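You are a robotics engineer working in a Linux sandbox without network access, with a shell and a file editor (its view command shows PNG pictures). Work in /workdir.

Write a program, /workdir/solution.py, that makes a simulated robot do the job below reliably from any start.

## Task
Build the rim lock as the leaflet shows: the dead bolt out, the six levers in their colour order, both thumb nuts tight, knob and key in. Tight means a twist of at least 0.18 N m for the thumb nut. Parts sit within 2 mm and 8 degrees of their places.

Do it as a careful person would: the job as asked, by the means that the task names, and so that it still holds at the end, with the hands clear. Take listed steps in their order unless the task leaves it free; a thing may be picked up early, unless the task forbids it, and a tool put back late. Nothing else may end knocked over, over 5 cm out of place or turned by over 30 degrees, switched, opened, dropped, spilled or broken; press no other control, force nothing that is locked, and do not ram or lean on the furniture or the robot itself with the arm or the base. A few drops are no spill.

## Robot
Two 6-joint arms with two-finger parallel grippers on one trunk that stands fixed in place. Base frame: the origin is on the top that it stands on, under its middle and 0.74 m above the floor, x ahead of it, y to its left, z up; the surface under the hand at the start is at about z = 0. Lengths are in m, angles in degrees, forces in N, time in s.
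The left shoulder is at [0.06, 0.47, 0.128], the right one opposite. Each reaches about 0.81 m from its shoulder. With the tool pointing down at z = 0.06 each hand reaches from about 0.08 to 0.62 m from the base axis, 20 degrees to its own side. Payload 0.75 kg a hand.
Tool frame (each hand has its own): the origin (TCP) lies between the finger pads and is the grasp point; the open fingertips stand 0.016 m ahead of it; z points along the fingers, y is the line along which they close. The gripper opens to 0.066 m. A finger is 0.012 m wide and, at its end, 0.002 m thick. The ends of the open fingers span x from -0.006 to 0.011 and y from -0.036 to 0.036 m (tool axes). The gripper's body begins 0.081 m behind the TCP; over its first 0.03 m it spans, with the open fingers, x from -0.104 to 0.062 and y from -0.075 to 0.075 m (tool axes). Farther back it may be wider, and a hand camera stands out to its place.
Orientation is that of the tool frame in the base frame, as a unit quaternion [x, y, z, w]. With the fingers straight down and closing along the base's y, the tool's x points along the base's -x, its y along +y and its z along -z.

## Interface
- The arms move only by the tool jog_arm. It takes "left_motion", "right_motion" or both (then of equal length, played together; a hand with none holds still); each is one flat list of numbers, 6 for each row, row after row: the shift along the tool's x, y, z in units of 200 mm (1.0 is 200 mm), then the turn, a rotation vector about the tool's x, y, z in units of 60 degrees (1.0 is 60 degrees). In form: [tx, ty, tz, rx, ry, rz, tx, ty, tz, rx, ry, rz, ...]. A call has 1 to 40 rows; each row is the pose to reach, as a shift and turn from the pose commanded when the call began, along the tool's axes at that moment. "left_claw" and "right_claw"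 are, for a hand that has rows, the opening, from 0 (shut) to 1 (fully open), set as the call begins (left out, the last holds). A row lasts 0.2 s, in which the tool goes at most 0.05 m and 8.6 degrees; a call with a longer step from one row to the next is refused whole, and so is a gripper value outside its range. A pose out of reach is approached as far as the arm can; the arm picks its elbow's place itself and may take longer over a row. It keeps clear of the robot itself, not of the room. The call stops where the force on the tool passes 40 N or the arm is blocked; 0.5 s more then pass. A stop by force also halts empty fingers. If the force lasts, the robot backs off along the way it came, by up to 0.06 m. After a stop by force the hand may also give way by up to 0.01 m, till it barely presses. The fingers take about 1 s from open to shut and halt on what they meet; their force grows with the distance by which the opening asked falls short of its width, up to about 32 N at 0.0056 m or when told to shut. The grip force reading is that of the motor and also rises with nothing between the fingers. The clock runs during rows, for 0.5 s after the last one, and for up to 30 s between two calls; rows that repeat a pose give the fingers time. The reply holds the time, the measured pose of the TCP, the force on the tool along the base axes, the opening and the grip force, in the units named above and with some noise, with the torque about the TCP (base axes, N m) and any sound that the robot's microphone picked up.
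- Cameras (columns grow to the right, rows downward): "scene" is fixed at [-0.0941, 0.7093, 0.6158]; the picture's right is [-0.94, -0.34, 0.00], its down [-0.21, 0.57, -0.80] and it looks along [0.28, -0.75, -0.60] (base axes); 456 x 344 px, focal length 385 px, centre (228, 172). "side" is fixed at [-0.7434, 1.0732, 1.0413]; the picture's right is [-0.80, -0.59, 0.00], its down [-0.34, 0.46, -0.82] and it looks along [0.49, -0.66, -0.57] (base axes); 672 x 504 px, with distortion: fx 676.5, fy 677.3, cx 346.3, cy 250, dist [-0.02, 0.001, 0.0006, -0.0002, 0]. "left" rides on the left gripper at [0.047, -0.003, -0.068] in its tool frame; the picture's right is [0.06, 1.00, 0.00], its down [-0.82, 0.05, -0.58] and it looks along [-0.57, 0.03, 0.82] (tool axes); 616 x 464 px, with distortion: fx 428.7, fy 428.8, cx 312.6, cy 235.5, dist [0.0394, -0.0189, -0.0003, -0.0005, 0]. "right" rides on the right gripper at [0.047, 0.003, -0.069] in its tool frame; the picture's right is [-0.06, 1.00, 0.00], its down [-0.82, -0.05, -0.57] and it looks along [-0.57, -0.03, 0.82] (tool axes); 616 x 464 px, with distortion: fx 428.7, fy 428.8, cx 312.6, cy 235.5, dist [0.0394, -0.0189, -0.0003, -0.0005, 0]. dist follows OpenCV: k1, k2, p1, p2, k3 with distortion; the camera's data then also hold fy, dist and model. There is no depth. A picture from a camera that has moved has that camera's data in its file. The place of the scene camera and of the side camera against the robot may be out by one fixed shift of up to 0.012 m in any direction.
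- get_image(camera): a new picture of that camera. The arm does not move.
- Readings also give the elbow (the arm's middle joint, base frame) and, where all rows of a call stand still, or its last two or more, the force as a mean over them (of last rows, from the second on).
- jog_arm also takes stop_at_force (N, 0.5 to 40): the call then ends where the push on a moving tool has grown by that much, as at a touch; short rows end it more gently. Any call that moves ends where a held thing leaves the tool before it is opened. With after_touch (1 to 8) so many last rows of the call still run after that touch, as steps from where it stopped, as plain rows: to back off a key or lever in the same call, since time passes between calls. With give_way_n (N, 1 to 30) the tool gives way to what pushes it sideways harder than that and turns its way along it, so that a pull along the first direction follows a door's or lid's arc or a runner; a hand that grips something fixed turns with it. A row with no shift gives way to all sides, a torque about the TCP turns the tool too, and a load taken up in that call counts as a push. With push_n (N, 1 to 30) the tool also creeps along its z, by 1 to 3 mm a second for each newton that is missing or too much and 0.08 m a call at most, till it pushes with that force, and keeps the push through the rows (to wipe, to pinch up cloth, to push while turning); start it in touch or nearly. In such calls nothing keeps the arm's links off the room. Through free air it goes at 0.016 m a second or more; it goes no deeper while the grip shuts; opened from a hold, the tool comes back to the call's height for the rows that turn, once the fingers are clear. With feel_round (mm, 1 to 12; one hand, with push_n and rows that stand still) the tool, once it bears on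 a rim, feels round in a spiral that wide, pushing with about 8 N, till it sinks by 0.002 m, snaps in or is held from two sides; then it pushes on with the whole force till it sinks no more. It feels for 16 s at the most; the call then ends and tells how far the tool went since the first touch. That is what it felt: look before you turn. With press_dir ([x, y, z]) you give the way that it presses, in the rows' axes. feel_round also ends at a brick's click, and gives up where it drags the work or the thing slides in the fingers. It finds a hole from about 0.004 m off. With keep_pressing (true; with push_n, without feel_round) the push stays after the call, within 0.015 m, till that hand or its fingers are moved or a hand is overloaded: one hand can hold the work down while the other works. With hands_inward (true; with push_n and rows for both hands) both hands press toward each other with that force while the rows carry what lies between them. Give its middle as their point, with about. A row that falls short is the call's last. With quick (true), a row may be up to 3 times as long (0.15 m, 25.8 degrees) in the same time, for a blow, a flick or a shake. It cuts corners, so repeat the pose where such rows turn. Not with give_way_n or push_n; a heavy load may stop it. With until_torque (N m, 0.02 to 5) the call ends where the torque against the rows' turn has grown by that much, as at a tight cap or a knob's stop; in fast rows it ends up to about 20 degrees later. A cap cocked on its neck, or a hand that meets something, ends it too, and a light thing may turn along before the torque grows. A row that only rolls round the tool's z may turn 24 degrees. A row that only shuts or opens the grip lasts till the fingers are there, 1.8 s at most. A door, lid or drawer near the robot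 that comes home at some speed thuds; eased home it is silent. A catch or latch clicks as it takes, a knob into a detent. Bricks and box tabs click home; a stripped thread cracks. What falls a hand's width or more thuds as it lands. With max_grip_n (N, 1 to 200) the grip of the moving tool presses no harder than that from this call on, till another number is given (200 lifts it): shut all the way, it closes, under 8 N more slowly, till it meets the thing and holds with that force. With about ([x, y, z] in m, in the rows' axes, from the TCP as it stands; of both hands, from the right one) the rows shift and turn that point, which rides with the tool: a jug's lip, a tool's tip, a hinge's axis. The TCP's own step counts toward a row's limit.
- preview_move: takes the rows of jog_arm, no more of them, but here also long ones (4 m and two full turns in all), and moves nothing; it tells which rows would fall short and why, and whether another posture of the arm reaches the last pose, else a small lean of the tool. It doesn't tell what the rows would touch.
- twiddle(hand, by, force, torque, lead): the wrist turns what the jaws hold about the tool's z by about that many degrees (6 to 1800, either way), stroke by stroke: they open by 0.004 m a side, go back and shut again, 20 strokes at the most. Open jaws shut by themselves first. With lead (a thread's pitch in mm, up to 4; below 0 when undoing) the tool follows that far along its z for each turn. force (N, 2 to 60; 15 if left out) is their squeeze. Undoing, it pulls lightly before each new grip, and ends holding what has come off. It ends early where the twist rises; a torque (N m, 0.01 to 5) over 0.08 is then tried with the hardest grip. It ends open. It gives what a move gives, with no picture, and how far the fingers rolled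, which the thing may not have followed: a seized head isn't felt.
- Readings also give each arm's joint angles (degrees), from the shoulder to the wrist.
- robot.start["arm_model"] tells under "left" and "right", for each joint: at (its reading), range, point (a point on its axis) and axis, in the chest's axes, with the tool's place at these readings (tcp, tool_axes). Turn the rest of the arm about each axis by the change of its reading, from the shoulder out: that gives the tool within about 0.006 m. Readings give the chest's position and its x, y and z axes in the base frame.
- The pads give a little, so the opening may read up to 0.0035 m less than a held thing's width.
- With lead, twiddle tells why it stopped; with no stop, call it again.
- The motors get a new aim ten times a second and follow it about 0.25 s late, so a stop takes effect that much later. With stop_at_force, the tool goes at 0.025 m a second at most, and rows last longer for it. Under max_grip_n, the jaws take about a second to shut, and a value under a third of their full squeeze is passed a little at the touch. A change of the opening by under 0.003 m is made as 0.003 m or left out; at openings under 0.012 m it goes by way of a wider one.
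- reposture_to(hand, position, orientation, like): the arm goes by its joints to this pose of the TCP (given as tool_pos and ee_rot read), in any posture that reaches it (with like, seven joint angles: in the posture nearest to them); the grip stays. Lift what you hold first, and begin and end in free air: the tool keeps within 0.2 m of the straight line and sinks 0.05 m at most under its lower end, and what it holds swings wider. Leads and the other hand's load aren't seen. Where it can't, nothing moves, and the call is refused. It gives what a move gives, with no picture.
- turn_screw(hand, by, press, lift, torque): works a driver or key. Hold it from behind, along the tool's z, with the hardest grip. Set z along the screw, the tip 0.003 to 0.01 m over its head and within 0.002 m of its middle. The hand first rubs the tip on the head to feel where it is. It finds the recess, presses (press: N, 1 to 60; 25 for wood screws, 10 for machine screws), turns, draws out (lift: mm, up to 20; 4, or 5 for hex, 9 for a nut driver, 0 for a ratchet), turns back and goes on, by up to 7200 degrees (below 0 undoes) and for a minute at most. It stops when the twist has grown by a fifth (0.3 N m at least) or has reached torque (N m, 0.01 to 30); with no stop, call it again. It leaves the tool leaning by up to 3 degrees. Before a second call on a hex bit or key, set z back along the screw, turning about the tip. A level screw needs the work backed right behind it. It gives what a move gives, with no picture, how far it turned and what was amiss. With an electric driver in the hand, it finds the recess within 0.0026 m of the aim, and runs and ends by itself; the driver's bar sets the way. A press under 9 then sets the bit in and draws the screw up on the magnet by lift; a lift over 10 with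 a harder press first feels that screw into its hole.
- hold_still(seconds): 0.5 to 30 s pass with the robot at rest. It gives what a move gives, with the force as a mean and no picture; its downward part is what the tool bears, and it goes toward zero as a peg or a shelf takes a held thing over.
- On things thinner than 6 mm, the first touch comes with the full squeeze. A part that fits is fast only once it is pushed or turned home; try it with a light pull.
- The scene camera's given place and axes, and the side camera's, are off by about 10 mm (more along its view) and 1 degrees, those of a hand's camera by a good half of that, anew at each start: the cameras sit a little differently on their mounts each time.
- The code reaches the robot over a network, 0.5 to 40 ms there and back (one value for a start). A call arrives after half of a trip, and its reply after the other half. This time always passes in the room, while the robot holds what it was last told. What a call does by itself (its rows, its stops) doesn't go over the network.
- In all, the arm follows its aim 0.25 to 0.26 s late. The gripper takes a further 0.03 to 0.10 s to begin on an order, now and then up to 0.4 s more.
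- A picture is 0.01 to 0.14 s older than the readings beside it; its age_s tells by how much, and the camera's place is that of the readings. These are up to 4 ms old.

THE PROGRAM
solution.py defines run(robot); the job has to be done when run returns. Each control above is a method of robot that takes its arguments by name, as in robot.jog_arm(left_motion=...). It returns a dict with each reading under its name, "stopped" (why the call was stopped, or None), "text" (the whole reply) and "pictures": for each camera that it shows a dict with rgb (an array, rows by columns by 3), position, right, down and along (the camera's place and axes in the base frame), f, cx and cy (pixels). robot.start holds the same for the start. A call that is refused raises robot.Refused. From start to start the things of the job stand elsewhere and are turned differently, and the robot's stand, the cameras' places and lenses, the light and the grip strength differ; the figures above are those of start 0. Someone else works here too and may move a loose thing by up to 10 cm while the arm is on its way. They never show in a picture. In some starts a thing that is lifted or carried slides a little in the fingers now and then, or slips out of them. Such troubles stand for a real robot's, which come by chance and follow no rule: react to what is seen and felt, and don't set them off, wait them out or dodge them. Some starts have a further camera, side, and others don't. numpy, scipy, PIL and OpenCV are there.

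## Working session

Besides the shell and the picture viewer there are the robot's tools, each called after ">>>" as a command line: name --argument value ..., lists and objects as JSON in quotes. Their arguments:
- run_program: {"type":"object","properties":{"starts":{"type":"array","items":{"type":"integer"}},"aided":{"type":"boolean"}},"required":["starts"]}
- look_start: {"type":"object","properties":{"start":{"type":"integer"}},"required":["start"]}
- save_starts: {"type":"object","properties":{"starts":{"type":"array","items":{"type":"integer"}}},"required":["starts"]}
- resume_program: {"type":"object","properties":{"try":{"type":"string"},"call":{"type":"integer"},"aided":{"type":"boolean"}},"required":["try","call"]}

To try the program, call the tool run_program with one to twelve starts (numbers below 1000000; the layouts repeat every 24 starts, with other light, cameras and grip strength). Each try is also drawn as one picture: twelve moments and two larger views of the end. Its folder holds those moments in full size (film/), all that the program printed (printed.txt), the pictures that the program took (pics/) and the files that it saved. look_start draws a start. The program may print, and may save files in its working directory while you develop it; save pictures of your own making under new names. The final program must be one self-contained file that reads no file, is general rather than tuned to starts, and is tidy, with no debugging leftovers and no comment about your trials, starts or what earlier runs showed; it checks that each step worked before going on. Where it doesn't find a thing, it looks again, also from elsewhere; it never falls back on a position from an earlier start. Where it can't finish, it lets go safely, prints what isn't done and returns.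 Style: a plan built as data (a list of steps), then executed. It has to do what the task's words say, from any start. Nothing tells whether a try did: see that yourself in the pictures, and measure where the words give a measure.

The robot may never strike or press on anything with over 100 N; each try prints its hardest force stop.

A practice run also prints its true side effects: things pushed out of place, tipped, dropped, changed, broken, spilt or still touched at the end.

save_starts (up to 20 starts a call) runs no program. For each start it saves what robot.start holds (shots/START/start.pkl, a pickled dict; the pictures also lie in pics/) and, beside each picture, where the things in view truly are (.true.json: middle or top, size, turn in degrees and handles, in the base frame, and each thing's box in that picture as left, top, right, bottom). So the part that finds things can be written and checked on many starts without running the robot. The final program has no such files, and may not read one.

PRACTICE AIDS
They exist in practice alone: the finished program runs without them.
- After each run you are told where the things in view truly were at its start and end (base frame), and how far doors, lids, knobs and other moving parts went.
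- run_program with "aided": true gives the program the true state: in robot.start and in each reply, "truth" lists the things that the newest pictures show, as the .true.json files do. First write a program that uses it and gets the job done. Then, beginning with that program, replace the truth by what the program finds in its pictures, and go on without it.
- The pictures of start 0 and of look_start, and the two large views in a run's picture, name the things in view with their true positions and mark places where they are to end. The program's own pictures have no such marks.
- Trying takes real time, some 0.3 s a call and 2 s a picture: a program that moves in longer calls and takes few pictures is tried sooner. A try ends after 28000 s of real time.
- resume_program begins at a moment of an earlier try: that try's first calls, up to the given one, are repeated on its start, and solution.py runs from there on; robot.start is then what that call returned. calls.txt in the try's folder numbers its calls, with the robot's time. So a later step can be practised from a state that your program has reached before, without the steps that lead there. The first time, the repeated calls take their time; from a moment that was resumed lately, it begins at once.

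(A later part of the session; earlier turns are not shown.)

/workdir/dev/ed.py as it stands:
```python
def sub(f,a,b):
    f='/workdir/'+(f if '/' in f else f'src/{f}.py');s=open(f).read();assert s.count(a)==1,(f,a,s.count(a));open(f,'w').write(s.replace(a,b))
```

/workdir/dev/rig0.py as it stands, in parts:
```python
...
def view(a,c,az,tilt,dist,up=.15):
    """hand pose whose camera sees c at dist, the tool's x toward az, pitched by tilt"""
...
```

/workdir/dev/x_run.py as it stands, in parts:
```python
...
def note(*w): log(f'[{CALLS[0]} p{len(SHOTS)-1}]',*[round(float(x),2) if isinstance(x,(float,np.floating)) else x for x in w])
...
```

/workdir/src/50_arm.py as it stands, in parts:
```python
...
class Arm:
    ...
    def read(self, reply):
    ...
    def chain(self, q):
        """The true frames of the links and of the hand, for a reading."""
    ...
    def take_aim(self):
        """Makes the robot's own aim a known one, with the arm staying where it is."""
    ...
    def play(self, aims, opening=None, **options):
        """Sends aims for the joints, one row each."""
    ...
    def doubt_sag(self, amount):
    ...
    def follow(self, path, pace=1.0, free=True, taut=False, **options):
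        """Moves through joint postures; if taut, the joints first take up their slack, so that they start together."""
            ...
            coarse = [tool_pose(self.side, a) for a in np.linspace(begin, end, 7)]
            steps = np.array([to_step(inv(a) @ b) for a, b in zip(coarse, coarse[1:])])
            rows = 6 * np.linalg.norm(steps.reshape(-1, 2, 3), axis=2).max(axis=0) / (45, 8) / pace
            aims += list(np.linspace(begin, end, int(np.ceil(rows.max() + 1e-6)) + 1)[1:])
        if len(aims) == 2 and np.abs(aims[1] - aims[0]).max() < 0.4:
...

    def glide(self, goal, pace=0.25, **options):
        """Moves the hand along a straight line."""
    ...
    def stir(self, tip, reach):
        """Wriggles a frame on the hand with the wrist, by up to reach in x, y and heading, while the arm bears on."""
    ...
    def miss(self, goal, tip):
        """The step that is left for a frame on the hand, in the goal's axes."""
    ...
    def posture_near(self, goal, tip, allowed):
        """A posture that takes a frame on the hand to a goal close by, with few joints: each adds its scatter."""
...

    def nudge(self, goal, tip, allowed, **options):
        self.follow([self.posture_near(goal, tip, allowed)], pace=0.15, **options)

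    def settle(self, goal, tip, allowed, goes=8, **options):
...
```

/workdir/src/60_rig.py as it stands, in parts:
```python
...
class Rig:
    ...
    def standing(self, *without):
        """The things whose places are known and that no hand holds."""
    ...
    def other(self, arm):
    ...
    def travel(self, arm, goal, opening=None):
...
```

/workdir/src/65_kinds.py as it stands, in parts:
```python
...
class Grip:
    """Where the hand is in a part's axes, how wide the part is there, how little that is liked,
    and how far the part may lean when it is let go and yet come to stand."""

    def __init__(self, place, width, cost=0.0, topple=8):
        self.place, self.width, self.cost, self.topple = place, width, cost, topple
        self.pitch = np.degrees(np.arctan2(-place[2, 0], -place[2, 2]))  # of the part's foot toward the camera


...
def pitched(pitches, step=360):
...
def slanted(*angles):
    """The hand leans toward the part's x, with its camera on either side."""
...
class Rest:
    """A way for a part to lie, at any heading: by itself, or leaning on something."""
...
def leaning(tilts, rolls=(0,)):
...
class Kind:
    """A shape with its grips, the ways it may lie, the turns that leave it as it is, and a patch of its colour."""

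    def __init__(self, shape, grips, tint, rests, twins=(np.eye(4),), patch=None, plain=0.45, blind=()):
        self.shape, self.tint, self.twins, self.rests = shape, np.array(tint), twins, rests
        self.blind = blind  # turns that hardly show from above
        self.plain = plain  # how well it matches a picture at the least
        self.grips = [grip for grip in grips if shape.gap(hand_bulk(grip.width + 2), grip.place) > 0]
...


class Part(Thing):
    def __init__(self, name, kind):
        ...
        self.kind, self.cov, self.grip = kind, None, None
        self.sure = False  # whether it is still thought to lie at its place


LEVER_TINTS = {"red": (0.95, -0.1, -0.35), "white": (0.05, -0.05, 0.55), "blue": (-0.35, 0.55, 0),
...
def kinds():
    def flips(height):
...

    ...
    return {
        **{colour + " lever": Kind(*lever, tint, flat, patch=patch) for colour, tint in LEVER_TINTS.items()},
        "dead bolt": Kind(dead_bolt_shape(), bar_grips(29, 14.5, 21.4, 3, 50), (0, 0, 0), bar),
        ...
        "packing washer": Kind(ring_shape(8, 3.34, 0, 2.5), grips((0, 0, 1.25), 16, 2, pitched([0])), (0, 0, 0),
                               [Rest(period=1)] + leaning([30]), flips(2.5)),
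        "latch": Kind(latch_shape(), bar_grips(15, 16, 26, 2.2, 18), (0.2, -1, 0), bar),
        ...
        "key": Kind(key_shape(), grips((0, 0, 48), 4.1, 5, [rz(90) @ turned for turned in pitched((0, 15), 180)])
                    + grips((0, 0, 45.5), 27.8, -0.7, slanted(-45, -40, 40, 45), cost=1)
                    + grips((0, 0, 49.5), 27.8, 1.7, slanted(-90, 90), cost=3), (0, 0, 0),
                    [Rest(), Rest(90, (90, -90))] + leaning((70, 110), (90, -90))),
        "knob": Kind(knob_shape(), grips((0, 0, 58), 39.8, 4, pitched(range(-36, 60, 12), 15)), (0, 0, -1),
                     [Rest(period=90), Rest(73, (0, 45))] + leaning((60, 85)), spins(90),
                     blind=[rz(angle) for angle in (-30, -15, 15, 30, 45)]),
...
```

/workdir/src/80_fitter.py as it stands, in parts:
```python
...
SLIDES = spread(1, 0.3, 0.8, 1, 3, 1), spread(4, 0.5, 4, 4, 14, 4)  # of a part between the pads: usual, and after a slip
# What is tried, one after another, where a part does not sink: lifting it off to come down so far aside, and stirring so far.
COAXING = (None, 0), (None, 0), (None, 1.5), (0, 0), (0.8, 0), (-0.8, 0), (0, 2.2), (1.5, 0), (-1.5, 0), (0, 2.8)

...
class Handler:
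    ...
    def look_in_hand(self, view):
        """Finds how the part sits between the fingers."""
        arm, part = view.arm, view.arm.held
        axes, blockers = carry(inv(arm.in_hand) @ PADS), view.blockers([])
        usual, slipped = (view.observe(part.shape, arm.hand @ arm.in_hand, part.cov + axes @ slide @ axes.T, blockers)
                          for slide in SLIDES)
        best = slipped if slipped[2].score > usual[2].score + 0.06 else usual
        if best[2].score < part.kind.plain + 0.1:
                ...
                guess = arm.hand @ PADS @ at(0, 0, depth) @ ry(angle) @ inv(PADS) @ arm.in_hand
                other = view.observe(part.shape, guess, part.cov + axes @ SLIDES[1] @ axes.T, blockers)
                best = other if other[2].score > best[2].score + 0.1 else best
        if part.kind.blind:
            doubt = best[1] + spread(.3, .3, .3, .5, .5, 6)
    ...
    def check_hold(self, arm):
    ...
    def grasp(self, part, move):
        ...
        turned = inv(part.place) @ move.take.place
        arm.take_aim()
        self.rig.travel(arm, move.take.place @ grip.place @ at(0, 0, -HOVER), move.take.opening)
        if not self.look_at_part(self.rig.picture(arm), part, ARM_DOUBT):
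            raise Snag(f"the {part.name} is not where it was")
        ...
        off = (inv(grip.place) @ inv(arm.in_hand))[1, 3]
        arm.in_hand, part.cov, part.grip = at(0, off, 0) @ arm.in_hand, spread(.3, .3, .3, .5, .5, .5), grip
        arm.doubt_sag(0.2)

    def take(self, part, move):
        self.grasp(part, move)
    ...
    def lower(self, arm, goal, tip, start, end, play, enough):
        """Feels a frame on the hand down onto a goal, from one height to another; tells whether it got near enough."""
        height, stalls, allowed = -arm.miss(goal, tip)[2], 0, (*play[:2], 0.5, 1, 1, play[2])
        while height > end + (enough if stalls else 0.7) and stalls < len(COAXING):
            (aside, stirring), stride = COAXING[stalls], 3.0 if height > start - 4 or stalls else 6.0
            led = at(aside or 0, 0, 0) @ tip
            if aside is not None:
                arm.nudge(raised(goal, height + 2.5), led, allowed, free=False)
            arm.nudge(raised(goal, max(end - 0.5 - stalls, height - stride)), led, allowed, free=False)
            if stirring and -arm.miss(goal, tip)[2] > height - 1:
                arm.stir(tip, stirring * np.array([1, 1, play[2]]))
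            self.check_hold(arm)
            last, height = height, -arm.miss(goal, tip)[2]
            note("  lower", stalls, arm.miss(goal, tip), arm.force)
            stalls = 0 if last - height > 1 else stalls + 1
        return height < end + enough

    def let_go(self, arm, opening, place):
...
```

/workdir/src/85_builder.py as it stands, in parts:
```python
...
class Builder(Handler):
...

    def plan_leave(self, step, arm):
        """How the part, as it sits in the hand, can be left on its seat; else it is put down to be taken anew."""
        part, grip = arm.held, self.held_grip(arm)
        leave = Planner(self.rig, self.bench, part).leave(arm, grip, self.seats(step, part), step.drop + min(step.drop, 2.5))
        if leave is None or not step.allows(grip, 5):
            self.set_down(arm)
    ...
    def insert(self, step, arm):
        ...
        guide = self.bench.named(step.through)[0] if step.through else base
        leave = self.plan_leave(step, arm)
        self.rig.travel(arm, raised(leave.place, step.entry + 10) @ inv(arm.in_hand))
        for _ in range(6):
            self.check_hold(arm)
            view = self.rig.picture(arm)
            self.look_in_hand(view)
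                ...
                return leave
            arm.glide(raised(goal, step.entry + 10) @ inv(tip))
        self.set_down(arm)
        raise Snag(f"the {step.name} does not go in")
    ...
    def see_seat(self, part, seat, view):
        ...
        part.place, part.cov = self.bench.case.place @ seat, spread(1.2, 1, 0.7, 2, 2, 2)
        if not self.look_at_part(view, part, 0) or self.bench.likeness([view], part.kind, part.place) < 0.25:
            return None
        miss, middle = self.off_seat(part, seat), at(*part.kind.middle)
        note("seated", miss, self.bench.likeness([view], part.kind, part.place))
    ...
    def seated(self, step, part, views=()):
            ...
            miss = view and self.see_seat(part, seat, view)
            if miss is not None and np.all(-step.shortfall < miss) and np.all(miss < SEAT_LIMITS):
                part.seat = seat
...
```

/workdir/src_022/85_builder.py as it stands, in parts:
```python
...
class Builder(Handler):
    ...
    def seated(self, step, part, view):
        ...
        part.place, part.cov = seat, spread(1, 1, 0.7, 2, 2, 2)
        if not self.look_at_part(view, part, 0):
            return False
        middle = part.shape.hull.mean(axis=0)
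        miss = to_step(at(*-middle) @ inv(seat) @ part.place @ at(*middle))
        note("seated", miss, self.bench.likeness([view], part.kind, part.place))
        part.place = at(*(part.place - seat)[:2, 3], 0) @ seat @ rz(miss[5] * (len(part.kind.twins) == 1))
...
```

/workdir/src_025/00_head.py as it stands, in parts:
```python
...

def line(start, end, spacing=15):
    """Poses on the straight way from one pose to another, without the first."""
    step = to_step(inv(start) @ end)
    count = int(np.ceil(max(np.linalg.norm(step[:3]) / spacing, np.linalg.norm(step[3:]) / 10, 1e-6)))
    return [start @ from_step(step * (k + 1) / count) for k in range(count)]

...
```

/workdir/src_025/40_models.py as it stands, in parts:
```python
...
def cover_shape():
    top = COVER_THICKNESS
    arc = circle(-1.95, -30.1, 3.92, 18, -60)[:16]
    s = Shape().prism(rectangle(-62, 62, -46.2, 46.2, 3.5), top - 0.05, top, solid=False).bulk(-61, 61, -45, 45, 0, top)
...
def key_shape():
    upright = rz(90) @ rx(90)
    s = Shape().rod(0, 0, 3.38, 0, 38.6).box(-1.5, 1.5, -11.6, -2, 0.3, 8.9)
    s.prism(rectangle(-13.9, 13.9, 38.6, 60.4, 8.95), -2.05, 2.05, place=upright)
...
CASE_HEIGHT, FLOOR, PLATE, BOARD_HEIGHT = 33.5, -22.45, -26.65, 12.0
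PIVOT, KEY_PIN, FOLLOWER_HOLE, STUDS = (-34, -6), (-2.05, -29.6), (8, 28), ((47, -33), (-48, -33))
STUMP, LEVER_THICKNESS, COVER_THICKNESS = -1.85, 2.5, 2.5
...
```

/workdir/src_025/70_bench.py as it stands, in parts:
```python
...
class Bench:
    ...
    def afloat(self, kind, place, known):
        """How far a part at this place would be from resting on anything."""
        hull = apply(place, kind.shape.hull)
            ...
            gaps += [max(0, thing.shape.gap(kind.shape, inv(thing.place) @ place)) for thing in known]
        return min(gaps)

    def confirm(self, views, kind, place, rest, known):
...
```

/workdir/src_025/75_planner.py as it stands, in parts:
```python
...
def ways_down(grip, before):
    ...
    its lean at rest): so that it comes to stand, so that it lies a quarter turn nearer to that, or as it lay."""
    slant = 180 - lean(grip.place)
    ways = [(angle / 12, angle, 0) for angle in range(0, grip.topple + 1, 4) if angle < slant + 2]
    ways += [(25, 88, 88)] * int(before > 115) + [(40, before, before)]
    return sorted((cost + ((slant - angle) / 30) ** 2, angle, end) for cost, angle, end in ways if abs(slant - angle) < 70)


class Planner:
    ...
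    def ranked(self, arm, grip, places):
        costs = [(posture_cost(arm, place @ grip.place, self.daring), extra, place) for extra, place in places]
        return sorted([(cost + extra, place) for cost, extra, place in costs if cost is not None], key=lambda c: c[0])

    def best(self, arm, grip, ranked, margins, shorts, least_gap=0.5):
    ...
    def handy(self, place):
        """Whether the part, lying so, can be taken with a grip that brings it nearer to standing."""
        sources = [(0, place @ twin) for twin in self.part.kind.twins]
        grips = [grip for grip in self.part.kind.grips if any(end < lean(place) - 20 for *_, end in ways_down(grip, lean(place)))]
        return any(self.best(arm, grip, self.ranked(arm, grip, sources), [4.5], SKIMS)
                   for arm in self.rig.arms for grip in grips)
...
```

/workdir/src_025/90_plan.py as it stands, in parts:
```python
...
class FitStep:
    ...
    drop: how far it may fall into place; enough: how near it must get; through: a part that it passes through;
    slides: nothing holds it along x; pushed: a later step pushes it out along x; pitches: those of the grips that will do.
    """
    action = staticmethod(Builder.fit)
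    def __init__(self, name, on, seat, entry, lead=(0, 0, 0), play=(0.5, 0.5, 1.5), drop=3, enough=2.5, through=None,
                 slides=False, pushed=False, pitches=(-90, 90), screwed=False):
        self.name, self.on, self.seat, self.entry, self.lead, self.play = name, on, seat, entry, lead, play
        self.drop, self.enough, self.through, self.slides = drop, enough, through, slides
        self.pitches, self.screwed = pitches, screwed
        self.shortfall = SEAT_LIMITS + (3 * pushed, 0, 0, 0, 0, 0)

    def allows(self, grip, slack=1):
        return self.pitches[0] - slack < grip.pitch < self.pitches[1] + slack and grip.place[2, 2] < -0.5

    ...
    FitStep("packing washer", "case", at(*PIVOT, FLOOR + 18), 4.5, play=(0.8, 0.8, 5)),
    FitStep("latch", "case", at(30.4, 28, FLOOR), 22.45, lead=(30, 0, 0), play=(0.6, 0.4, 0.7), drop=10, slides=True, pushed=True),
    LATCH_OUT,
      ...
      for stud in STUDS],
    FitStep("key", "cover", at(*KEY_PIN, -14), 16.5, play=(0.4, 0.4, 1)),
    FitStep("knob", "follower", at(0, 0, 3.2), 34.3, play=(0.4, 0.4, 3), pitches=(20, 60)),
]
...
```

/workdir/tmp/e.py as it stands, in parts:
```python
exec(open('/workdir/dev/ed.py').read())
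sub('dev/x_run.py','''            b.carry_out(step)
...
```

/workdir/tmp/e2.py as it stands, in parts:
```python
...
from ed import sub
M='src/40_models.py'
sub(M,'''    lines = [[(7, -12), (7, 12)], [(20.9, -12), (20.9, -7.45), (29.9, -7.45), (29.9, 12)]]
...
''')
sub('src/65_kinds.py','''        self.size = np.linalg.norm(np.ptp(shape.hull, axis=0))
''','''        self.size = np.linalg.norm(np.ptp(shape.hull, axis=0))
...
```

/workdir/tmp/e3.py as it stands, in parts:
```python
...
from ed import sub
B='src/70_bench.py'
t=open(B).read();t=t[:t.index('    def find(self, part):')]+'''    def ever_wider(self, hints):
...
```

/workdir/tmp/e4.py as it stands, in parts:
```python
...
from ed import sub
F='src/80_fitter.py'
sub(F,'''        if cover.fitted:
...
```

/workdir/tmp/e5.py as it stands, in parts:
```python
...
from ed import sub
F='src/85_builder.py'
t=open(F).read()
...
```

```bash
cd /workdir && cp -r src src_026 && cat > tmp/e1.py <<'EOF'
exec(open('/workdir/dev/ed.py').read())
# 1 key
sub('40_models',"box(-1.5, 1.5, -11.6, -2, 0.3, 8.9)","box(-1.5, 1.5, -12, -2, 0.3, 9)")
sub('40_models',"arc = circle(-1.95, -30.1, 3.92, 18, -60)[:16]","arc = circle(*KEYHOLE, 3.92, 18, -60)[:16]")
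sub('40_models',"PIVOT, KEY_PIN, FOLLOWER_HOLE, STUDS = (-34, -6), (-2.05, -29.6), (8, 28), ((47, -33), (-48, -33))",
 "PIVOT, FOLLOWER_HOLE, STUDS = (-34, -6), (8, 28), ((47, -33), (-48, -33))\nKEY_PIN, KEYHOLE = (-2.05, -29.6), (-1.95, -30.1)")
sub('90_plan','''FitStep("key", "cover", at(*KEY_PIN, -14), 16.5, play=(0.4, 0.4, 1)),
    FitStep("knob", "follower", at(0, 0, 3.2), 34.3, play=(0.4, 0.4, 3), pitches=(20, 60)),''',
'''FitStep("key", "cover", at(*KEYHOLE, -14), 16.5, play=(0.4, 0.4, 1), beside=8, wobble=1.6),
    FitStep("knob", "follower", at(0, 0, 3.2), 34.3, play=(0.4, 0.4, 3), pitches=(20, 60), wobble=1.8),''')
sub('90_plan','at(30.4, 28, FLOOR)','at(30.4, 27.8, FLOOR)')
sub('90_plan','''pitches: those of the grips that will do.
    """''','''pitches: those of the grips that will do;
    beside: how far along x from its hole it is looked at, lest the two be mixed up; wobble: how loosely it sits.
    """''')
sub('90_plan','''slides=False, pushed=False, pitches=(-90, 90), screwed=False):''','''slides=False, pushed=False, pitches=(-90, 90), screwed=False, beside=0, wobble=1):''')
sub('90_plan','''        self.pitches, self.screwed = pitches, screwed
        self.shortfall = SEAT_LIMITS + (3 * pushed, 0, 0, 0, 0, 0)''','''        self.pitches, self.screwed, self.beside = pitches, screwed, beside
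        self.limits = -wobble * SEAT_LIMITS - (3 * pushed, 0, 0, 0, 0, 0), wobble * SEAT_LIMITS''')
sub('90_plan',"and grip.place[2, 2] < -0.5","and grip.slant < 60")
sub('85_builder',"np.all(-step.shortfall < miss) and np.all(miss < SEAT_LIMITS)","np.all(step.limits[0] < miss) and np.all(miss < step.limits[1])")
# 2 pecks
sub('50_arm','''    def nudge(self, goal, tip, allowed, **options):
        self.follow([self.posture_near(goal, tip, allowed)], pace=0.15, **options)
''','''    def nudge(self, goal, tip, allowed, press=0, **options):
        """Goes to a goal close by, and so far below it by the shoulder alone, which keeps a blocked hand from creeping."""
        q, frames = self.posture_near(goal, tip, allowed), self.chain(self.q)
        q[1] -= press / joint_rates(frames, at(*(frames[-1] @ tip)[:3, 3]))[2, 1]
        self.follow([q], pace=0.15, **options)
''')
sub('80_fitter','''        height, stalls, allowed = -arm.miss(goal, tip)[2], 0, (*play[:2], 0.5, 1, 1, play[2])
        while height > end + (enough if stalls else 0.7) and stalls < len(COAXING):
            (aside, stirring), stride = COAXING[stalls], 3.0 if height > start - 4 or stalls else 6.0
            led = at(aside or 0, 0, 0) @ tip
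            if aside is not None:
                arm.nudge(raised(goal, height + 2.5), led, allowed, free=False)
            arm.nudge(raised(goal, max(end - 0.5 - stalls, height - stride)), led, allowed, free=False)
            if stirring and -arm.miss(goal, tip)[2] > height - 1:
                arm.stir(tip, stirring * np.array([1, 1, play[2]]))
            self.check_hold(arm)
            last, height = height, -arm.miss(goal, tip)[2]
            note("  lower", stalls, arm.miss(goal, tip), arm.force)
            stalls = 0 if last - height > 1 else stalls + 1
        return height < end + enough
''','''        height = lowest = -arm.miss(goal, tip)[2]
        stalls, allowed = 0, (*play[:2], 0.5, 1, 1, play[2])
        while height > end + (enough if stalls else 0.7) and stalls < len(COAXING):
            (aside, stirring), wary = COAXING[stalls], height > start - 4 or stalls
            led, target = at(aside or 0, 0, 0) @ tip, max(end - 0.5 - stalls, height - (3 if wary else 6))
            touch = max(target, min(height - 0.3, start)) if wary else target
            if aside is not None:
                arm.nudge(raised(goal, height + 2.5), led, allowed, free=False)
            arm.nudge(raised(goal, touch), led, allowed, touch - target, free=False)
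            if stirring and -arm.miss(goal, tip)[2] > height - 1.5:
                arm.stir(tip, stirring * np.array([1, 1, play[2]]))
            self.check_hold(arm)
            wanted, height = height - target, -arm.miss(goal, tip)[2]
            note("  lower", stalls, arm.miss(goal, tip), arm.force)
            stalls, lowest = 0 if lowest - height > min(wanted, 3) / 2 else stalls + 1, min(lowest, height)
        return height < end + enough
''')
sub('80_fitter',"COAXING = (None, 0), (None, 0), (None, 1.5), (0, 0), (0.8, 0), (-0.8, 0), (0, 2.2), (1.5, 0), (-1.5, 0), (0, 2.8)",
"COAXING = (None, 0), (None, 0), (0, 0), (None, 1.5), (0, 0), (0.8, 0), (-0.8, 0), (0, 2.2), (1.5, 0), (-1.5, 0), (0, 2.8)")
# 3 in hand
sub('80_fitter','''        """Finds how the part sits between the fingers."""
        arm, part''','''        """Finds how the part sits between the fingers."""
        def better(one, other, lead):
            return one if one[2].score > other[2].score + lead and one[2].evidence > other[2].evidence else other

        arm, part''')
sub('80_fitter',"best = slipped if slipped[2].score > usual[2].score + 0.06 else usual","best = better(slipped, usual, 0.06)")
sub('80_fitter','''                other = view.observe(part.shape, guess, part.cov + axes @ SLIDES[1] @ axes.T, blockers)
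                best = other if other[2].score > best[2].score + 0.1 else best
''','''                best = better(view.observe(part.shape, guess, part.cov + axes @ SLIDES[1] @ axes.T, blockers), best, 0.1)
''')
# 6 twins + beside
sub('85_builder','''    def plan_leave(self, step, arm):
        """How the part, as it sits in the hand, can be left on its seat; else it is put down to be taken anew."""
        part, grip = arm.held, self.held_grip(arm)
        leave = Planner(self.rig, self.bench, part).leave(arm, grip, self.seats(step, part), step.drop + min(step.drop, 2.5))
''','''    def plan_leave(self, step, arm, before=None):
        """How the part, as it sits in the hand, can be left on its seat; else it is put down to be taken anew."""
        part, grip, seats = arm.held, self.held_grip(arm), self.seats(step, arm.held)
        if before:
            seats = [(apart(before.place, seat)[1] / 5, seat) for _, seat in seats]
        leave = Planner(self.rig, self.bench, part).leave(arm, grip, seats, step.drop + min(step.drop, 2.5))
''')
sub('85_builder','''        leave = self.plan_leave(step, arm)
        self.rig.travel(arm, raised(leave.place, step.entry + 10) @ inv(arm.in_hand))
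''','''        leave, up = self.plan_leave(step, arm), at(*apply(rz(heading(case.place)), (step.beside, 0, step.entry + 10)))
        self.rig.travel(arm, up @ leave.place @ inv(arm.in_hand))
''')
sub('85_builder','''            leave = self.plan_leave(step, arm)
            over = raised(leave.place, step.entry + 10) @ inv(arm.in_hand)
            if np.linalg.norm(to_step(inv(arm.hand) @ over)[3:]) > 5:
                self.rig.travel(arm, over)
''','''            leave = self.plan_leave(step, arm, leave)
            if apart(arm.hand @ arm.in_hand, leave.place)[1] > 5:
                self.rig.travel(arm, up @ leave.place @ inv(arm.in_hand))
''')
sub('85_builder','''            arm.glide(raised(goal, step.entry + 10) @ inv(tip))
''','''            arm.glide(raised(goal, step.entry + 6) @ inv(tip))
            arm.glide(up @ goal @ inv(tip))
''')
sub('00_head','''def line(start, end, spacing=15):''','''def apart(one, other):
    """The distance and the angle between two poses."""
    return np.linalg.norm(to_step(inv(one) @ other).reshape(2, 3), axis=1)


def line(start, end, spacing=15):''')
sub('00_head','''    step = to_step(inv(start) @ end)
    count = int(np.ceil(max(np.linalg.norm(step[:3]) / spacing, np.linalg.norm(step[3:]) / 10, 1e-6)))
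''','''    step, count = to_step(inv(start) @ end), int(np.ceil(max(*apart(start, end) / (spacing, 10), 1e-6)))
''')
sub('50_arm','''            steps = np.array([to_step(inv(a) @ b) for a, b in zip(coarse, coarse[1:])])
            rows = 6 * np.linalg.norm(steps.reshape(-1, 2, 3), axis=2).max(axis=0) / (45, 8) / pace
''','''            rows = 6 * np.max([apart(a, b) for a, b in zip(coarse, coarse[1:])], axis=0) / (45, 8) / pace
''')
# 4 likeness
sub('85_builder','''        if not self.look_at_part(view, part, 0) or self.bench.likeness([view], part.kind, part.place) < 0.25:
            return None
''','''        if not self.look_at_part(view, part, 0):
            return None
        if part.kind.stacked and self.bench.likeness([view], part.kind, part.place) < 0.25:
            return None
''')
sub('65_kinds',"patch=None, plain=0.45, blind=()):","patch=None, plain=0.45, blind=(), stacked=False):")
sub('65_kinds','''        self.plain = plain ''','''        self.stacked = stacked  # whether only its colour tells it from what it is laid on
        self.plain = plain ''')
sub('65_kinds',"Kind(*lever, tint, flat, patch=patch) for","Kind(*lever, tint, flat, patch=patch, stacked=True) for")
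sub('65_kinds',"[Rest(period=1)] + leaning([30]), flips(2.5)),","[Rest(period=1)] + leaning([30]), flips(2.5), stacked=True),")
# 5 memory
sub('65_kinds','''        self.sure = False  # whether it is still thought to lie at its place
''','''        self.sure = False  # whether it is still thought to lie at its place
        self.tried = []  # the arms and the poses of the hand with which it could not be taken
''')
sub('80_fitter','''        arm.take_aim()
        self.rig.travel(arm, move.take.place @ grip.place @ at(0, 0, -HOVER), move.take.opening)
''','''        part.tried.append((arm, move.take.place @ grip.place))
        arm.take_aim()
        self.rig.travel(arm, move.take.place @ grip.place @ at(0, 0, -HOVER), move.take.opening)
''')
sub('80_fitter','''spread(.3, .3, .3, .5, .5, .5), grip
        arm.doubt_sag(0.2)
''','''spread(.3, .3, .3, .5, .5, .5), grip
        part.tried.pop()
        arm.doubt_sag(0.2)
''')
sub('75_planner','''        costs = [(posture_cost(arm, place @ grip.place, self.daring), extra, place) for extra, place in places]
        return sorted([(cost + extra, place) for cost, extra, place in costs if cost is not None], key=lambda c: c[0])
''','''        def failures(hand):
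            return sum(other is arm and np.all(apart(tried, hand) < (12, 35)) for other, tried in self.part.tried)

        costs = [(posture_cost(arm, place @ grip.place, self.daring), extra, place) for extra, place in places]
        return sorted([(cost + extra + 6 * failures(place @ grip.place), place) for cost, extra, place in costs
                       if cost is not None], key=lambda option: option[0])
''')
# 7, 8 grips
sub('65_kinds','''    and how far the part may lean when it is let go and yet come to stand."""''','''    and how far the part may lean when it is let go and yet come to stand (below zero: it is to be laid down)."""''')
sub('65_kinds','''        self.pitch = np''','''        self.slant = 180 - lean(place)
        self.pitch = np''')
sub('75_planner','''    slant = 180 - lean(grip.place)
    ways = [(angle / 12, angle, 0) for angle in range(0, grip.topple + 1, 4) if angle < slant + 2]
    ways += [(25, 88, 88)] * int(before > 115) + [(40, before, before)]
    return sorted((cost + ((slant - angle) / 30) ** 2, angle, end) for cost, angle, end in ways if abs(slant - angle) < 70)
''','''    ways = [(angle / 12, angle, 0) for angle in range(0, grip.topple + 1, 4) if angle < grip.slant + 2]
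    ways += [(25, 88, 88)] * int(before > 115 or grip.topple < 0) + [(40, before, before)]
    return sorted((cost + ((grip.slant - angle) / 30) ** 2, angle, end) for cost, angle, end in ways
                  if abs(grip.slant - angle) < 70)
''')
sub('75_planner','''        """Whether the part, lying so, can be taken with a grip that brings it nearer to standing."""
        sources = [(0, place @ twin) for twin in self.part.kind.twins]
        grips = [grip for grip in self.part.kind.grips if any(end < lean(place) - 20 for *_, end in ways_down(grip, lean(place)))]
''','''        """Whether the part, lying so, can be taken with a grip that may fit it or that brings it nearer to standing."""
        sources = [(0, place @ twin) for twin in self.part.kind.twins]
        grips = [grip for grip in self.part.kind.grips
                 if grip.slant < 60 or any(end < lean(place) - 20 for *_, end in ways_down(grip, lean(place)))]
''')
sub('65_kinds','''slanted(-45, -40, 40, 45), cost=1)
                    + grips((0, 0, 49.5), 27.8, 1.7, slanted(-90, 90), cost=3), (0, 0, 0),''','''slanted(-45, -40, 40, 45), cost=1, topple=-1)
                    + grips((0, 0, 49.5), 27.8, 1.7, slanted(-90, 90), cost=3, topple=-1)
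                    + [grip for z in (16, 30) for grip in grips((0, 0, z), 6.8, 2.3, slanted(-90, 90), cost=4, topple=-1)],
                    (0, 0, 0),''')
sub('65_kinds','''grips((0, 0, 58), 39.8, 4, pitched(range(-36, 60, 12), 15)), (0, 0, -1),
                     [Rest(period=90), Rest(73, (0, 45))]''','''grips((0, 0, 58), 39.8, 4, pitched([*range(-36, 60, 12), -130, -80, 80, 130], 15), topple=-1),
                     (0, 0, -1), [Rest(period=90), Rest(73, (0, 45)), Rest(180, period=90)]''')
# 10 stand
sub('70_bench','''        """How far a part at this place would be from resting on anything."""''','''        """How far a part at this place would be from resting on anything, or inside the robot's stand."""''')
sub('70_bench','''        return min(gaps)
''','''        return max(min(gaps), -known[0].shape.gap(kind.shape, place) - 2)
''')
EOF
python3 tmp/e1.py && cat dev/data.py && cat src/52_view.py
```

```text
exec(open('/workdir/dev/lib.py').read())
_D={}
def run11(s):
    if s not in _D: _D[s]=pickle.load(open(f'/workdir/runs/011_start{s}/pics.pkl','rb'))
    return _D[s]
def raw(p,gain=None):
    im=p['rgb'][:,:,::-1].astype(float)
    if gain is None: gain=min(3,235/np.percentile(im,99))
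    return np.clip(im*gain,0,255).astype(np.uint8)
def crop(p,c,half,scale=3,gain=None):
    pic=Picture(p);u=pic.project(apply(inv(p['cam']),np.array(c,float)))
    h=half*pic.focal[0]/np.linalg.norm(p['cam'][:3,3]-c)
    s=scale
    M=np.array([[s/(2*h),0,-(u[0]-h)*s/(2*h)],[0,s/(2*h),-(u[1]-h)*s/(2*h)]])
    im=cv2.warpAffine(p['rgb'][:,:,::-1].copy(),M,(s,s),flags=cv2.INTER_CUBIC).astype(float)
    if gain is None: gain=min(3,235/np.percentile(im,99))
    return np.clip(im*gain,0,255).astype(np.uint8)
def truth(s):
    T={}
    for p in run11(s)['pics']:
        for t in p['truth'] or []:
            L=T.setdefault(t['name'],[]);c=np.array(t['centre'])*1000
            if all(np.linalg.norm(c-o['c'])>8 for o in L): L.append(dict(t,c=c))
    return T
def aimed(p,T):
    L=T[p['tag']];cam=p['cam']
    return min(L,key=lambda t:np.linalg.norm(t['c']-cam[:3,3]))
def views_of(s,idx,place,shape,extra=(),reach=24,cov=spread(3,3,3,1.5,1.5,1.5)):
    V=[]
    for i in idx:
        p=run11(s)['pics'][i];pic=Picture(p);bl=[(fingers_bulk(p['width']),inv(p['Y']),1.5)]+[(sh,inv(p['cam'])@M,m) for sh,M,m in extra]
        M=inv(p['cam'])@place
        c=[pic.fit(shape,m,cov,bl,reach=8) for _,m in pic.slide(shape,M,reach,bl,3)]
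        if not c: continue
        f=max(c,key=lambda f:f.score);V.append([pic,f.place,bl,p])
    return V
def show(V,sh,name='tmp/a.png',cols=4,w=450,h=330):
    cv2.imwrite(name,fitmont([overlay(v[0],[(sh,v[1])],4,'auto',blockers=v[2]) for v in V],cols,w,h))
def worlds(V,ref):
    for v in V: print(to_step(inv(ref)@v[3]['cam']@v[1]).round(1))
def learn_world(make,par,sets,fixed=(),widths=(5,4,3,2,1.4,1,1,.8,.8),sig=3.,level=.3,reach=24,extra=()):
    """sets: (start, indices, world place); one pose per set, small corrections per view"""
    par=dict(par);p0=dict(par);names=[k for k in par if k not in fixed];n=len(names)
    W=[M.copy() for _,_,M in sets];V=[]
    for k,(s,idx,M) in enumerate(sets):
        for v in views_of(s,idx,M,make(par),reach=reach,extra=extra,cov=spread(2,2,2,1,1,1)):
            V.append(v+[k,v[3]['cam']])
    cs=np.array([.4,.4,.4,.15,.15,.15])
    for width in widths:
        sh=make(par);alt=[make({**par,k:par[k]+.01}) for k in names]
        N=n+6*len(W)+6*len(V);H=np.zeros((N,N));g=np.zeros(N);sc=[]
        H[:n,:n]=np.eye(n)/sig**2;g[:n]=[(p0[k]-par[k])/sig**2 for k in names]
        for k,M in enumerate(W):
            w=np.array([20,20,20,level,level,10.])**-2 if lean(sets[k][2])%180<1 or lean(sets[k][2])>179 else np.array([20,20,20,10,10,10.])**-2
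            a=n+6*k;H[a:a+6,a:a+6]+=np.diag(w);g[a:a+6]-=w*to_step(inv(sets[k][2])@M)
        for j,v in enumerate(V):
            pic,M,bl,p,k,cam=v
            i,a=pic.visible(sh,M,bl);b0=n+6*len(W)+6*j
            e=to_step(inv(W[k])@cam@M);A=np.zeros((6,N));A[:,b0:b0+6]=np.eye(6);A[:,n+6*k:n+6*k+6]=-np.eye(6)
            C=carry(inv(M));I=np.linalg.inv(C@np.diag(cs**2)@C.T);H+=A.T@I@A;g-=A.T@I@e
            if len(i)<8: sc.append(0);continue
            X,px,nr=pic.outline(sh,M,i,a);off,sure=pic.edges_near(px,nr,2.5*width+1)
            Wt=sure/(1+(off/width)**2)**2;b=Wt.argmax(1);r=np.arange(len(i));w=Wt[r,b]/(0.25+0.03*np.bincount(i)[i]);o=off[r,b]
            sc.append(np.mean(sure[r,b]*np.exp(-.5*(o/.9)**2)))
            J=np.zeros((len(i),N));J[:,b0:b0+6]=pic.rates(M,X,nr)
            for c,s in enumerate(alt): J[:,c]=np.sum((pic.project(apply(M,s.points(i,a)))-px)*nr,1)/.01
            H+=J.T@(J*w[:,None]);g+=J.T@(w*o)
        d=np.linalg.solve(H,g)
        for k,x in zip(names,d): par[k]+=x
        for k in range(len(W)): W[k]=W[k]@from_step(d[n+6*k:n+6*k+6])
        for j,v in enumerate(V): v[1]=v[1]@from_step(d[n+6*len(W)+6*j:][:6])
    sd=np.sqrt(np.diag(np.linalg.inv(H)))
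    print(' '.join(f'{k}={par[k]:.2f}'+(f'(±{s:.1f})' if s>.15 else '') for k,s in zip(names,sd)));print('scores',np.round(sc,2))
    for M,(s,_,M0) in zip(W,sets): print(' set',s,(M[:3,3]-M0[:3,3]).round(1),to_step(inv(M0)@M)[3:].round(1))
    return par,V,W
class FakeRobot:
    class Refused(Exception): pass
    def __init__(s,start=0): s.start=pickle.load(open(f'/workdir/shots/{start}/start.pkl','rb'))
def load(run,s):
    """a rig and its views as recorded"""
    D=pickle.load(open(glob.glob(f'/workdir/runs/{run:03d}_start{s}/pics.pkl')[0],'rb'));rig=Rig(FakeRobot());views=[]
    for a in rig.arms: a.__dict__.update(D['arms'][a.side])
    for k,p in enumerate(D['pics']):
        a=rig.arms[p['side']=='right'];a.q,a.width=p['q'],p['width'];v=View(p,a);v.number=k;v.shot=p;views.append(v)
    return rig,views,D
def truth_of(D):
    T={}
    for p in D['pics']:
        for t in p['truth'] or []:
            L=T.setdefault(t['name'],[]);c=np.array(t['centre'])*1000
            if all(np.linalg.norm(c-o['c'])>8 for o in L): L.append(dict(t,c=c))
    return T
NAMES=['dead bolt']+[c+' lever' for c in LEVER_TINTS]+['key bush','packing washer','latch','latch spring','follower','cover','thumb nut','thumb nut','key','knob']
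TRUE={'thumb nut':'thumb nut','key bush':'key bush','follower':'knob follower','knob':'door knob'}
def bench13(s):
    rig,V,D=load(13,s);n=[v.arm.side for v in V].index('right');S=V[:9]+V[n:n+9];B=Bench(rig,NAMES);P=pickle.load(open(f'/workdir/tmp/bench{s}.pkl','rb'))
    for i,t in enumerate(rig.things): t.place=P['things'][i]
    for a,o,g in zip(rig.arms,P['off'],P['grey']): a.offsets=o;B.grey[a]=g
    return B,S,V,D

class load:
    """pictures of a run: load('022_start0')[k]"""
    def __init__(s,name):
        s.dir=sorted(glob.glob(f'/workdir/runs/{name}*'),key=len)[0];s.D=pickle.load(open(s.dir+'/pics.pkl','rb'));s.pics=s.D['pics']
        s.files=sorted([f for f in glob.glob(s.dir+'/pics/*.png')],key=lambda f:int(os.path.basename(f).split('_')[0]))
        s.files=[f for f in s.files if not os.path.basename(f).startswith('000_')]
    def __getitem__(s,k):
        p=s.pics[k]
        if p['rgb'] is None:
            for f in s.files:
                if f.endswith(p['side']+'.png') and np.allclose(json.load(open(f[:-3]+'json'))['position'],p['position'],atol=2e-5) and abs(json.load(open(f[:-3]+'json')).get('age_s',0)-p['age_s'])<1e-6:
                    p['rgb']=cv2.imread(f)[:,:,::-1].copy();break
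        return p
class FakeRobot:
    Refused=Exception
    def __init__(s): s.start=pickle.load(open('/workdir/shots/0/start.pkl','rb'))
def world(run,k):
    """rig, bench and builder as they were before step k"""
    exec(open('/workdir/dev/x_run.py').read().split('def state')[1].join(['def state','']).split('def _picture')[0],globals());globals()['CALLS']=[0]
    rig=Rig(FakeRobot());bench=Bench(rig,PART_NAMES);restore(rig,bench,pickle.load(open(f'/workdir/runs/{run}/state{k}.pkl','rb')))
    for t in rig.things:
        if t.place is not None: t.place=from_step(to_step(t.place))
    return rig,bench,Builder(rig,bench)
class OldView(View):
    def __init__(s,p,rig):
        Picture.__init__(s,p);s.arm=rig.arms[p['side']=='right'];s.q=p['q'];s.width=round(p['width'],1);s.fix=np.eye(4);s._cam=p['cam']
    @property
    def camera(s): return s.fix@s._cam
# ---------------------------------------------------------------- views

class View(Picture):
    """A picture from a hand's camera, with the posture in which it was taken."""

    def __init__(self, shot, arm):
        super().__init__(shot)
        self.arm, self.q, self.fix, self.width = arm, arm.q, arm.fix, round(arm.width, 1)

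    @property
    def camera(self):
        return self.fix @ self.arm.chain(self.q)[-1] @ self.arm.camera

    def blockers(self, things, margin=-0.1):
        """The fingers and the things, as far as they are in this picture."""
        found, back = [(fingers_bulk(self.width), inv(self.arm.camera), 1.5)], inv(self.camera)
        for thing in things:
            pixels = self.project(apply(back @ thing.place, thing.shape.hull))
            if np.all(pixels.max(axis=0) > 0) and np.all(pixels.min(axis=0) < self.size):
                found.append((thing.shape, back @ thing.place, margin))
        return found

    def ground(self, pixels, height=0.0):
        """Where the rays through the pixels meet a level plane."""
        camera = self.camera
        rays = self.rays(pixels) @ camera[:3, :3].T
        return camera[:3, 3] + rays * ((height - camera[2, 3]) / np.minimum(rays[..., 2:], -0.05))

    def locate(self, shape, guess, cov, blockers):
        """The best fit of a shape near a guessed place in the room; its place is given in the camera."""
        prior = inv(self.camera) @ guess
        doubt = np.sqrt(cov.diagonal()[:3].max()) * self.focal[0] / max(np.linalg.norm(prior[:3, 3]), 60)
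        starts = [prior]
        if doubt > 2:
            starts += [place for _, place in self.slide(shape, prior, 2 * int(min(1.5 * doubt, 30)), blockers, 3)]
        fits = [self.fit(shape, start, cov, blockers, 6 if doubt < 12 else 12, prior) for start in starts]

        def merit(fit):
            away = to_step(inv(prior) @ fit.place)
            return fit.score - 0.002 * away @ np.linalg.solve(cov, away)
        return max(fits, key=merit)

    def observe(self, shape, guess, cov, blockers):
        """The place of a shape and its covariance once this picture is taken in, and the fit behind them."""
        fit = self.locate(shape, guess, cov, blockers)
        eye = inv(fit.place)[:3, 3] - shape.hull.mean(axis=0)
        # a slight error in a shape's size makes a large one in its distance
        ray = np.r_[eye, 0, 0, 0] * shape.vague / np.linalg.norm(np.ptp(shape.hull, axis=0))
        damping = np.linalg.inv(np.eye(6) + fit.info @ np.outer(ray, ray))
        pull = fit.pull + fit.info @ to_step(inv(guess) @ self.camera @ fit.place)
        cov = np.linalg.inv(np.linalg.inv(cov) + damping @ fit.info)
        return guess @ from_step(cov @ damping @ pull), cov, fit

    def shows(self, shape, place, blockers):
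        """How much of the near side of a shape at this place is in sight."""
        place = inv(self.camera) @ place
        if np.linalg.norm(place[:3, 3]) > SIGHT:
            return 0.0
        index, along = shape.seen_from(inv(place)[:3, 3], most=120)
        return self.clear(apply(place, shape.points(index, along)), blockers).sum() / max(len(index), 1)

    def tint(self, points):
        """Redness, blueness and brightness, as logarithms, of what shows within the outline of points in the room."""
        outline = cv2.convexHull(self.project(apply(inv(self.camera), points)).clip(-1e4, 1e4).astype(np.int32))
        mask = cv2.fillConvexPoly(np.zeros(self.rgb.shape[:2], np.uint8), outline, 1) > 0
        r, g, b = np.log(self.rgb[mask] + 6).T if mask.any() else np.zeros((3, 1))
        return np.median([r - g, b - g, g], axis=1)

    def spots(self, things, supports):
        """Where unexplained edges run in several directions, on the table or the supports, as (strength, pixel)."""
        pixels = np.stack(np.meshgrid(*(np.arange(1.5, n, 4) for n in self.size)), axis=-1)
        seen = apply(inv(self.camera), self.ground(pixels, 3.0)).reshape(-1, 3)
        free = self.clear(seen, self.blockers([t for t in things if t not in supports], 2.5))
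        free = (free & (np.linalg.norm(seen, axis=1) < SIGHT)).reshape(pixels.shape[:2]).astype(np.uint8)
        free = cv2.resize(cv2.erode(free, None), self.size, interpolation=cv2.INTER_NEAREST)
        for thing in supports:
            place = inv(self.camera) @ thing.place
            edges = thing.shape.edges[np.unique(self.visible(thing.shape, place, self.blockers(supports))[0])]
            for ends in apply(place, edges[:, :2]):
                if ends[:, 2].min() > 20:
                    cv2.line(free, *self.project(ends).astype(int).tolist(), 0, 6)
        xx, xy, yy = (np.sum(self.slopes[i] * self.slopes[j], axis=2) for i, j in ((0, 0), (0, 1), (1, 1)))
        tensor = np.dstack([xx, xy, yy]) * (free / (xx + yy + (6 * self.faint) ** 2))[..., None]
        found = []
        for sigma in (7, 18):
            xx, xy, yy = cv2.split(cv2.GaussianBlur(tensor, (0, 0), sigma))
            lesser = sigma * (xx + yy - np.hypot(xx - yy, 2 * xy))
            peaks = np.argwhere((lesser > 0.7) & (lesser >= cv2.dilate(lesser, np.ones((3 * sigma,) * 2))))
            found += [(lesser[y, x], np.array([x, y], float)) for y, x in peaks]
        found.sort(key=lambda spot: -spot[0])
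        return [spot for k, spot in enumerate(found) if all(np.linalg.norm(spot[1] - other) > 18 for _, other in found[:k])]

    def share(self, shape, fit):
        """How much of the shape's near side this picture shows."""
        return fit.count / max(len(shape.seen_from(inv(fit.place)[:3, 3])[0]), 1)

    def hunt(self, shape, places, reach, cell, cov, things, tries=4):
        """The best fit of a shape that lies like one of the places, anywhere within reach of them."""
        centre = np.mean([apply(place, shape.hull).mean(axis=0) for place in places], axis=0)
        size = np.linalg.norm(np.ptp(shape.hull, axis=0)) / 2
        chart, blockers = Chart([self], centre, reach + 1.2 * size, cell, things), self.blockers(things)
        matches = chart.sweep(shape, places, reach, keep=1)[:tries]
        pixels = 3 * cell * self.focal[0] / np.linalg.norm(centre - chart.eye)
        fits = [self.fit(shape, inv(self.camera) @ place, cov, blockers, max(6, 2 * pixels)) for _, place in matches]
        return max(fits, key=lambda fit: fit.score * min(1, self.share(shape, fit) / 0.6))
```

```bash
cd /workdir && for f in runs/02[1-6]*/log.txt; do grep -n -A4 "SNAG.*slipped" $f | grep -E "slipped|inspect" | cut -c1-170 | sed "s|^|$(dirname $f | cut -d/ -f2) |"; done; cat dev/sm.py; ls runs | wc -l; du -sh runs; df -h /workdir | tail -1
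```

```text
022_start13 73:[129 p35] SNAG the white lever slipped
022_start13 75-[137 p36] inspect white lever 1 False False
022_start13 76-[140 p37] inspect white lever 2 None None
022_start13 77-[142 p38] inspect white lever 3 None None
# sm.py RUN [start...] : one line per step
import sys,glob,re
for d in sorted(glob.glob(f'/workdir/runs/{sys.argv[1]}_start*'),key=lambda d:int(d.split('start')[-1])):
    if len(sys.argv)>2 and d.split('start')[-1] not in sys.argv[2:]: continue
    try: L=open(d+'/log.txt').read()
    except OSError: print(d,'no log');continue
    parts=L.split('==== step ');out=[]
    for p in parts[1:]:
        h=p.split('\n')[0].split();k=h[0]
        if h[1]=='call': out.append('END');continue
        goes=p.count('] over ');st=len(re.findall(r' lower [234]',p));asd=p.count('] aside (');sn=re.findall(r'SNAG (.*)',p)
        out.append(k+(f'g{goes}' if goes>1 else '')+(f's{st}' if st else '')+(f'a{asd}' if asd else '')+''.join(f'<{re.sub("the |[a-z]+ lever ","",x)[:44]}>' for x in sn))
    tb=L[L.find('Traceback'):].strip().split('\n') if 'Traceback' in L else []
    print(d.split('/')[-1],' '.join(out),'|',(tb[-2][:150] if len(tb)>1 else ''),re.sub(r'\.\d+','',L.strip().split('\n')[-1])[:80])
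60
770M	runs
/dev/vda        252G  2.4G   79G   3% /
```

```bash
cd /workdir && for f in runs/02[1-6]*/log.txt; do grep -A9 "SNAG" $f | grep -E "SNAG|inspect .* [0-9] 0" | cut -c1-170 | sed "s|^|$(dirname $f | cut -d/ -f2) |"; done | head -70
```

```text
021_start0 [310 p57] SNAG the arm was stopped: stopped in row 6 (right hand): the held thing left the tool; the commanded pose is now the measured one
021_start0 [318 p59] inspect thumb nut 2 0.83 [ 239.94 -134.55    0.46    0.08   -0.78   -1.75]
022_start0 [560 p102] SNAG the thumb nut does not sit right
022_start1 [448 p83] SNAG the nut does not show between the fingers
022_start1 [456 p85] inspect thumb nut 2 0.58 [138.09 -69.2    3.18 -15.78  51.19 129.77]
022_start1 [456 p85] SNAG there is no way to take the thumb nut
022_start13 [129 p35] SNAG the white lever slipped
022_start13 [253 p87] inspect white lever 3 0.32 [ 629.43 -558.65    6.21  -19.53   56.12 -143.67]
022_start16 [294 p61] SNAG the arm was stopped: stopped in row 8 (left hand): the held thing left the tool; the commanded pose is now the measured one
022_start16 [302 p63] inspect latch 2 0.38 [ 238.85   52.33    0.35   -0.14    0.15 -172.27]
022_start16 [304 p64] inspect latch 3 0.38 [ 238.62   53.08    1.25   -0.95    0.43 -172.34]
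022_start16 [359 p87] inspect latch 2 0.34 [ 237.92   52.1    -0.13   -0.3    -0.4  -172.25]
022_start16 [362 p88] inspect latch 3 0.36 [ 238.38   52.2    -0.44   -0.37   -0.16 -172.27]
022_start4 [275 p65] SNAG there is no way to take the key bush
022_start4 [282 p67] inspect key bush 2 0.64 [ 267.08 -340.9     5.44    4.91  125.47  128.35]
022_start4 [282 p67] SNAG there is no way to take the key bush
022_start4 [289 p69] inspect key bush 2 0.69 [ 267.17 -340.64    5.4     5.82  122.08  130.46]
022_start4 [289 p69] SNAG there is no way to take the key bush
022_start4 [296 p71] inspect key bush 2 0.65 [ 267.3  -340.56    5.49    1.98  121.81  128.84]
022_start4 [296 p71] SNAG there is no way to take the key bush
022_start4 [303 p73] inspect key bush 2 0.67 [ 267.21 -340.48    5.31    3.77  123.13  129.49]
022_start4 [303 p73] SNAG there is no way to take the key bush
022_start4 [310 p75] inspect key bush 2 0.65 [ 266.96 -340.41    5.24    5.16  122.    131.27]
022_start4 [310 p75] SNAG there is no way to take the key bush
022_start6 [306 p61] SNAG the latch sat badly in the fingers
022_start6 [314 p63] inspect latch 2 0.68 [ 338.05  -47.55   -0.53    0.07   -0.1  -134.92]
022_start6 [366 p71] SNAG there is no way to take the follower
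022_start6 [374 p73] inspect follower 2 0.48 [ 173.26 -362.61    8.76    7.67 -127.98  125.96]
022_start6 [374 p73] SNAG there is no way to take the follower
022_start6 [381 p75] inspect follower 2 0.49 [ 173.46 -362.81    8.72    7.57 -127.15  127.01]
022_start6 [381 p75] SNAG there is no way to take the follower
022_start6 [389 p77] inspect follower 2 0.47 [ 173.61 -362.61    8.72   -7.4   127.37 -126.92]
022_start6 [389 p77] SNAG there is no way to take the follower
022_start6 [396 p79] inspect follower 2 0.47 [ 173.24 -362.77    8.54    7.75 -127.35  126.68]
022_start6 [396 p79] SNAG there is no way to take the follower
022_start6 [404 p81] inspect follower 2 0.47 [ 173.38 -362.45    8.81    7.88 -127.71  125.95]
022_start6 [404 p81] SNAG there is no way to take the follower
023_start16 [308 p60] SNAG the arm was stopped: stopped in row 8 (left hand): the held thing left the tool; the commanded pose is now the measured one
023_start16 [316 p62] inspect latch 2 0.66 [179.31 193.4   20.24   0.46   0.17  91.18]
023_start16 [373 p71] SNAG there is no way to take the follower
023_start16 [380 p73] inspect follower 2 0.71 [  33.77  354.64    3.08   -0.04   -0.03 -178.75]
023_start16 [380 p73] SNAG there is no way to take the follower
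023_start16 [388 p75] inspect follower 2 0.7 [  33.51  354.91    2.88   -0.21   -0.31 -178.66]
023_start16 [388 p75] SNAG there is no way to take the follower
023_start16 [395 p77] inspect follower 2 0.7 [  33.91  354.67    3.1    -0.01   -0.02 -178.84]
023_start16 [395 p77] SNAG there is no way to take the follower
023_start16 [403 p79] inspect follower 2 0.72 [  33.69  354.76    3.23   -0.06   -0.14 -178.63]
023_start16 [403 p79] SNAG there is no way to take the follower
023_start16 [410 p81] inspect follower 2 0.7 [  33.82  354.73    2.86   -0.17   -0.06 -178.77]
023_start16 [410 p81] SNAG there is no way to take the follower
023_start16 [418 p83] inspect follower 2 0.7 [  33.83  354.77    2.99   -0.19   -0.26 -178.69]
023_start16 [418 p83] SNAG there is no way to take the follower
023_start16 [425 p85] inspect follower 2 0.72 [  33.91  354.84    3.03   -0.     -0.12 -178.68]
023_start16 [425 p85] SNAG there is no way to take the follower
025_start16 [162 p45] SNAG the arm was stopped: stopped in row 18 (left hand): the held thing left the tool; the commanded pose is now the measured one
025_start16 [173 p48] inspect follower 2 0.72 [134.17  58.46  19.89  75.95 -54.63 -47.73]
025_start16 [327 p64] SNAG the follower does not go in
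025_start16 [336 p66] inspect follower 2 0.75 [266.58   3.78   1.69  -0.02   0.15 129.23]
025_start22 [88 p32] SNAG there is no free way for the right hand
025_start22 [92 p33] SNAG there is no free way for the right hand
025_start22 [96 p34] SNAG there is no free way for the right hand
025_start22 [99 p35] SNAG there is no free way for the right hand
025_start22 [102 p36] SNAG there is no free way for the right hand
025_start22 [105 p37] SNAG there is no free way for the right hand
025_start22 [108 p38] SNAG there is no free way for the right hand
025_start22 [111 p39] SNAG there is no free way for the right hand
025_start8 [118 p34] SNAG the arm was stopped: stopped in row 4 (right hand): the held thing left the tool; the commanded pose is now the measured one
025_start8 [126 p36] inspect latch 2 0.62 [ 102.21 -199.16   18.93   -0.66   -0.35  -98.37]
025_start8 [276 p60] SNAG the follower does not come to lie well
025_start8 [284 p62] inspect follower 2 0.68 [322.5  -58.08   3.21  -0.69  -0.09 134.71]
```

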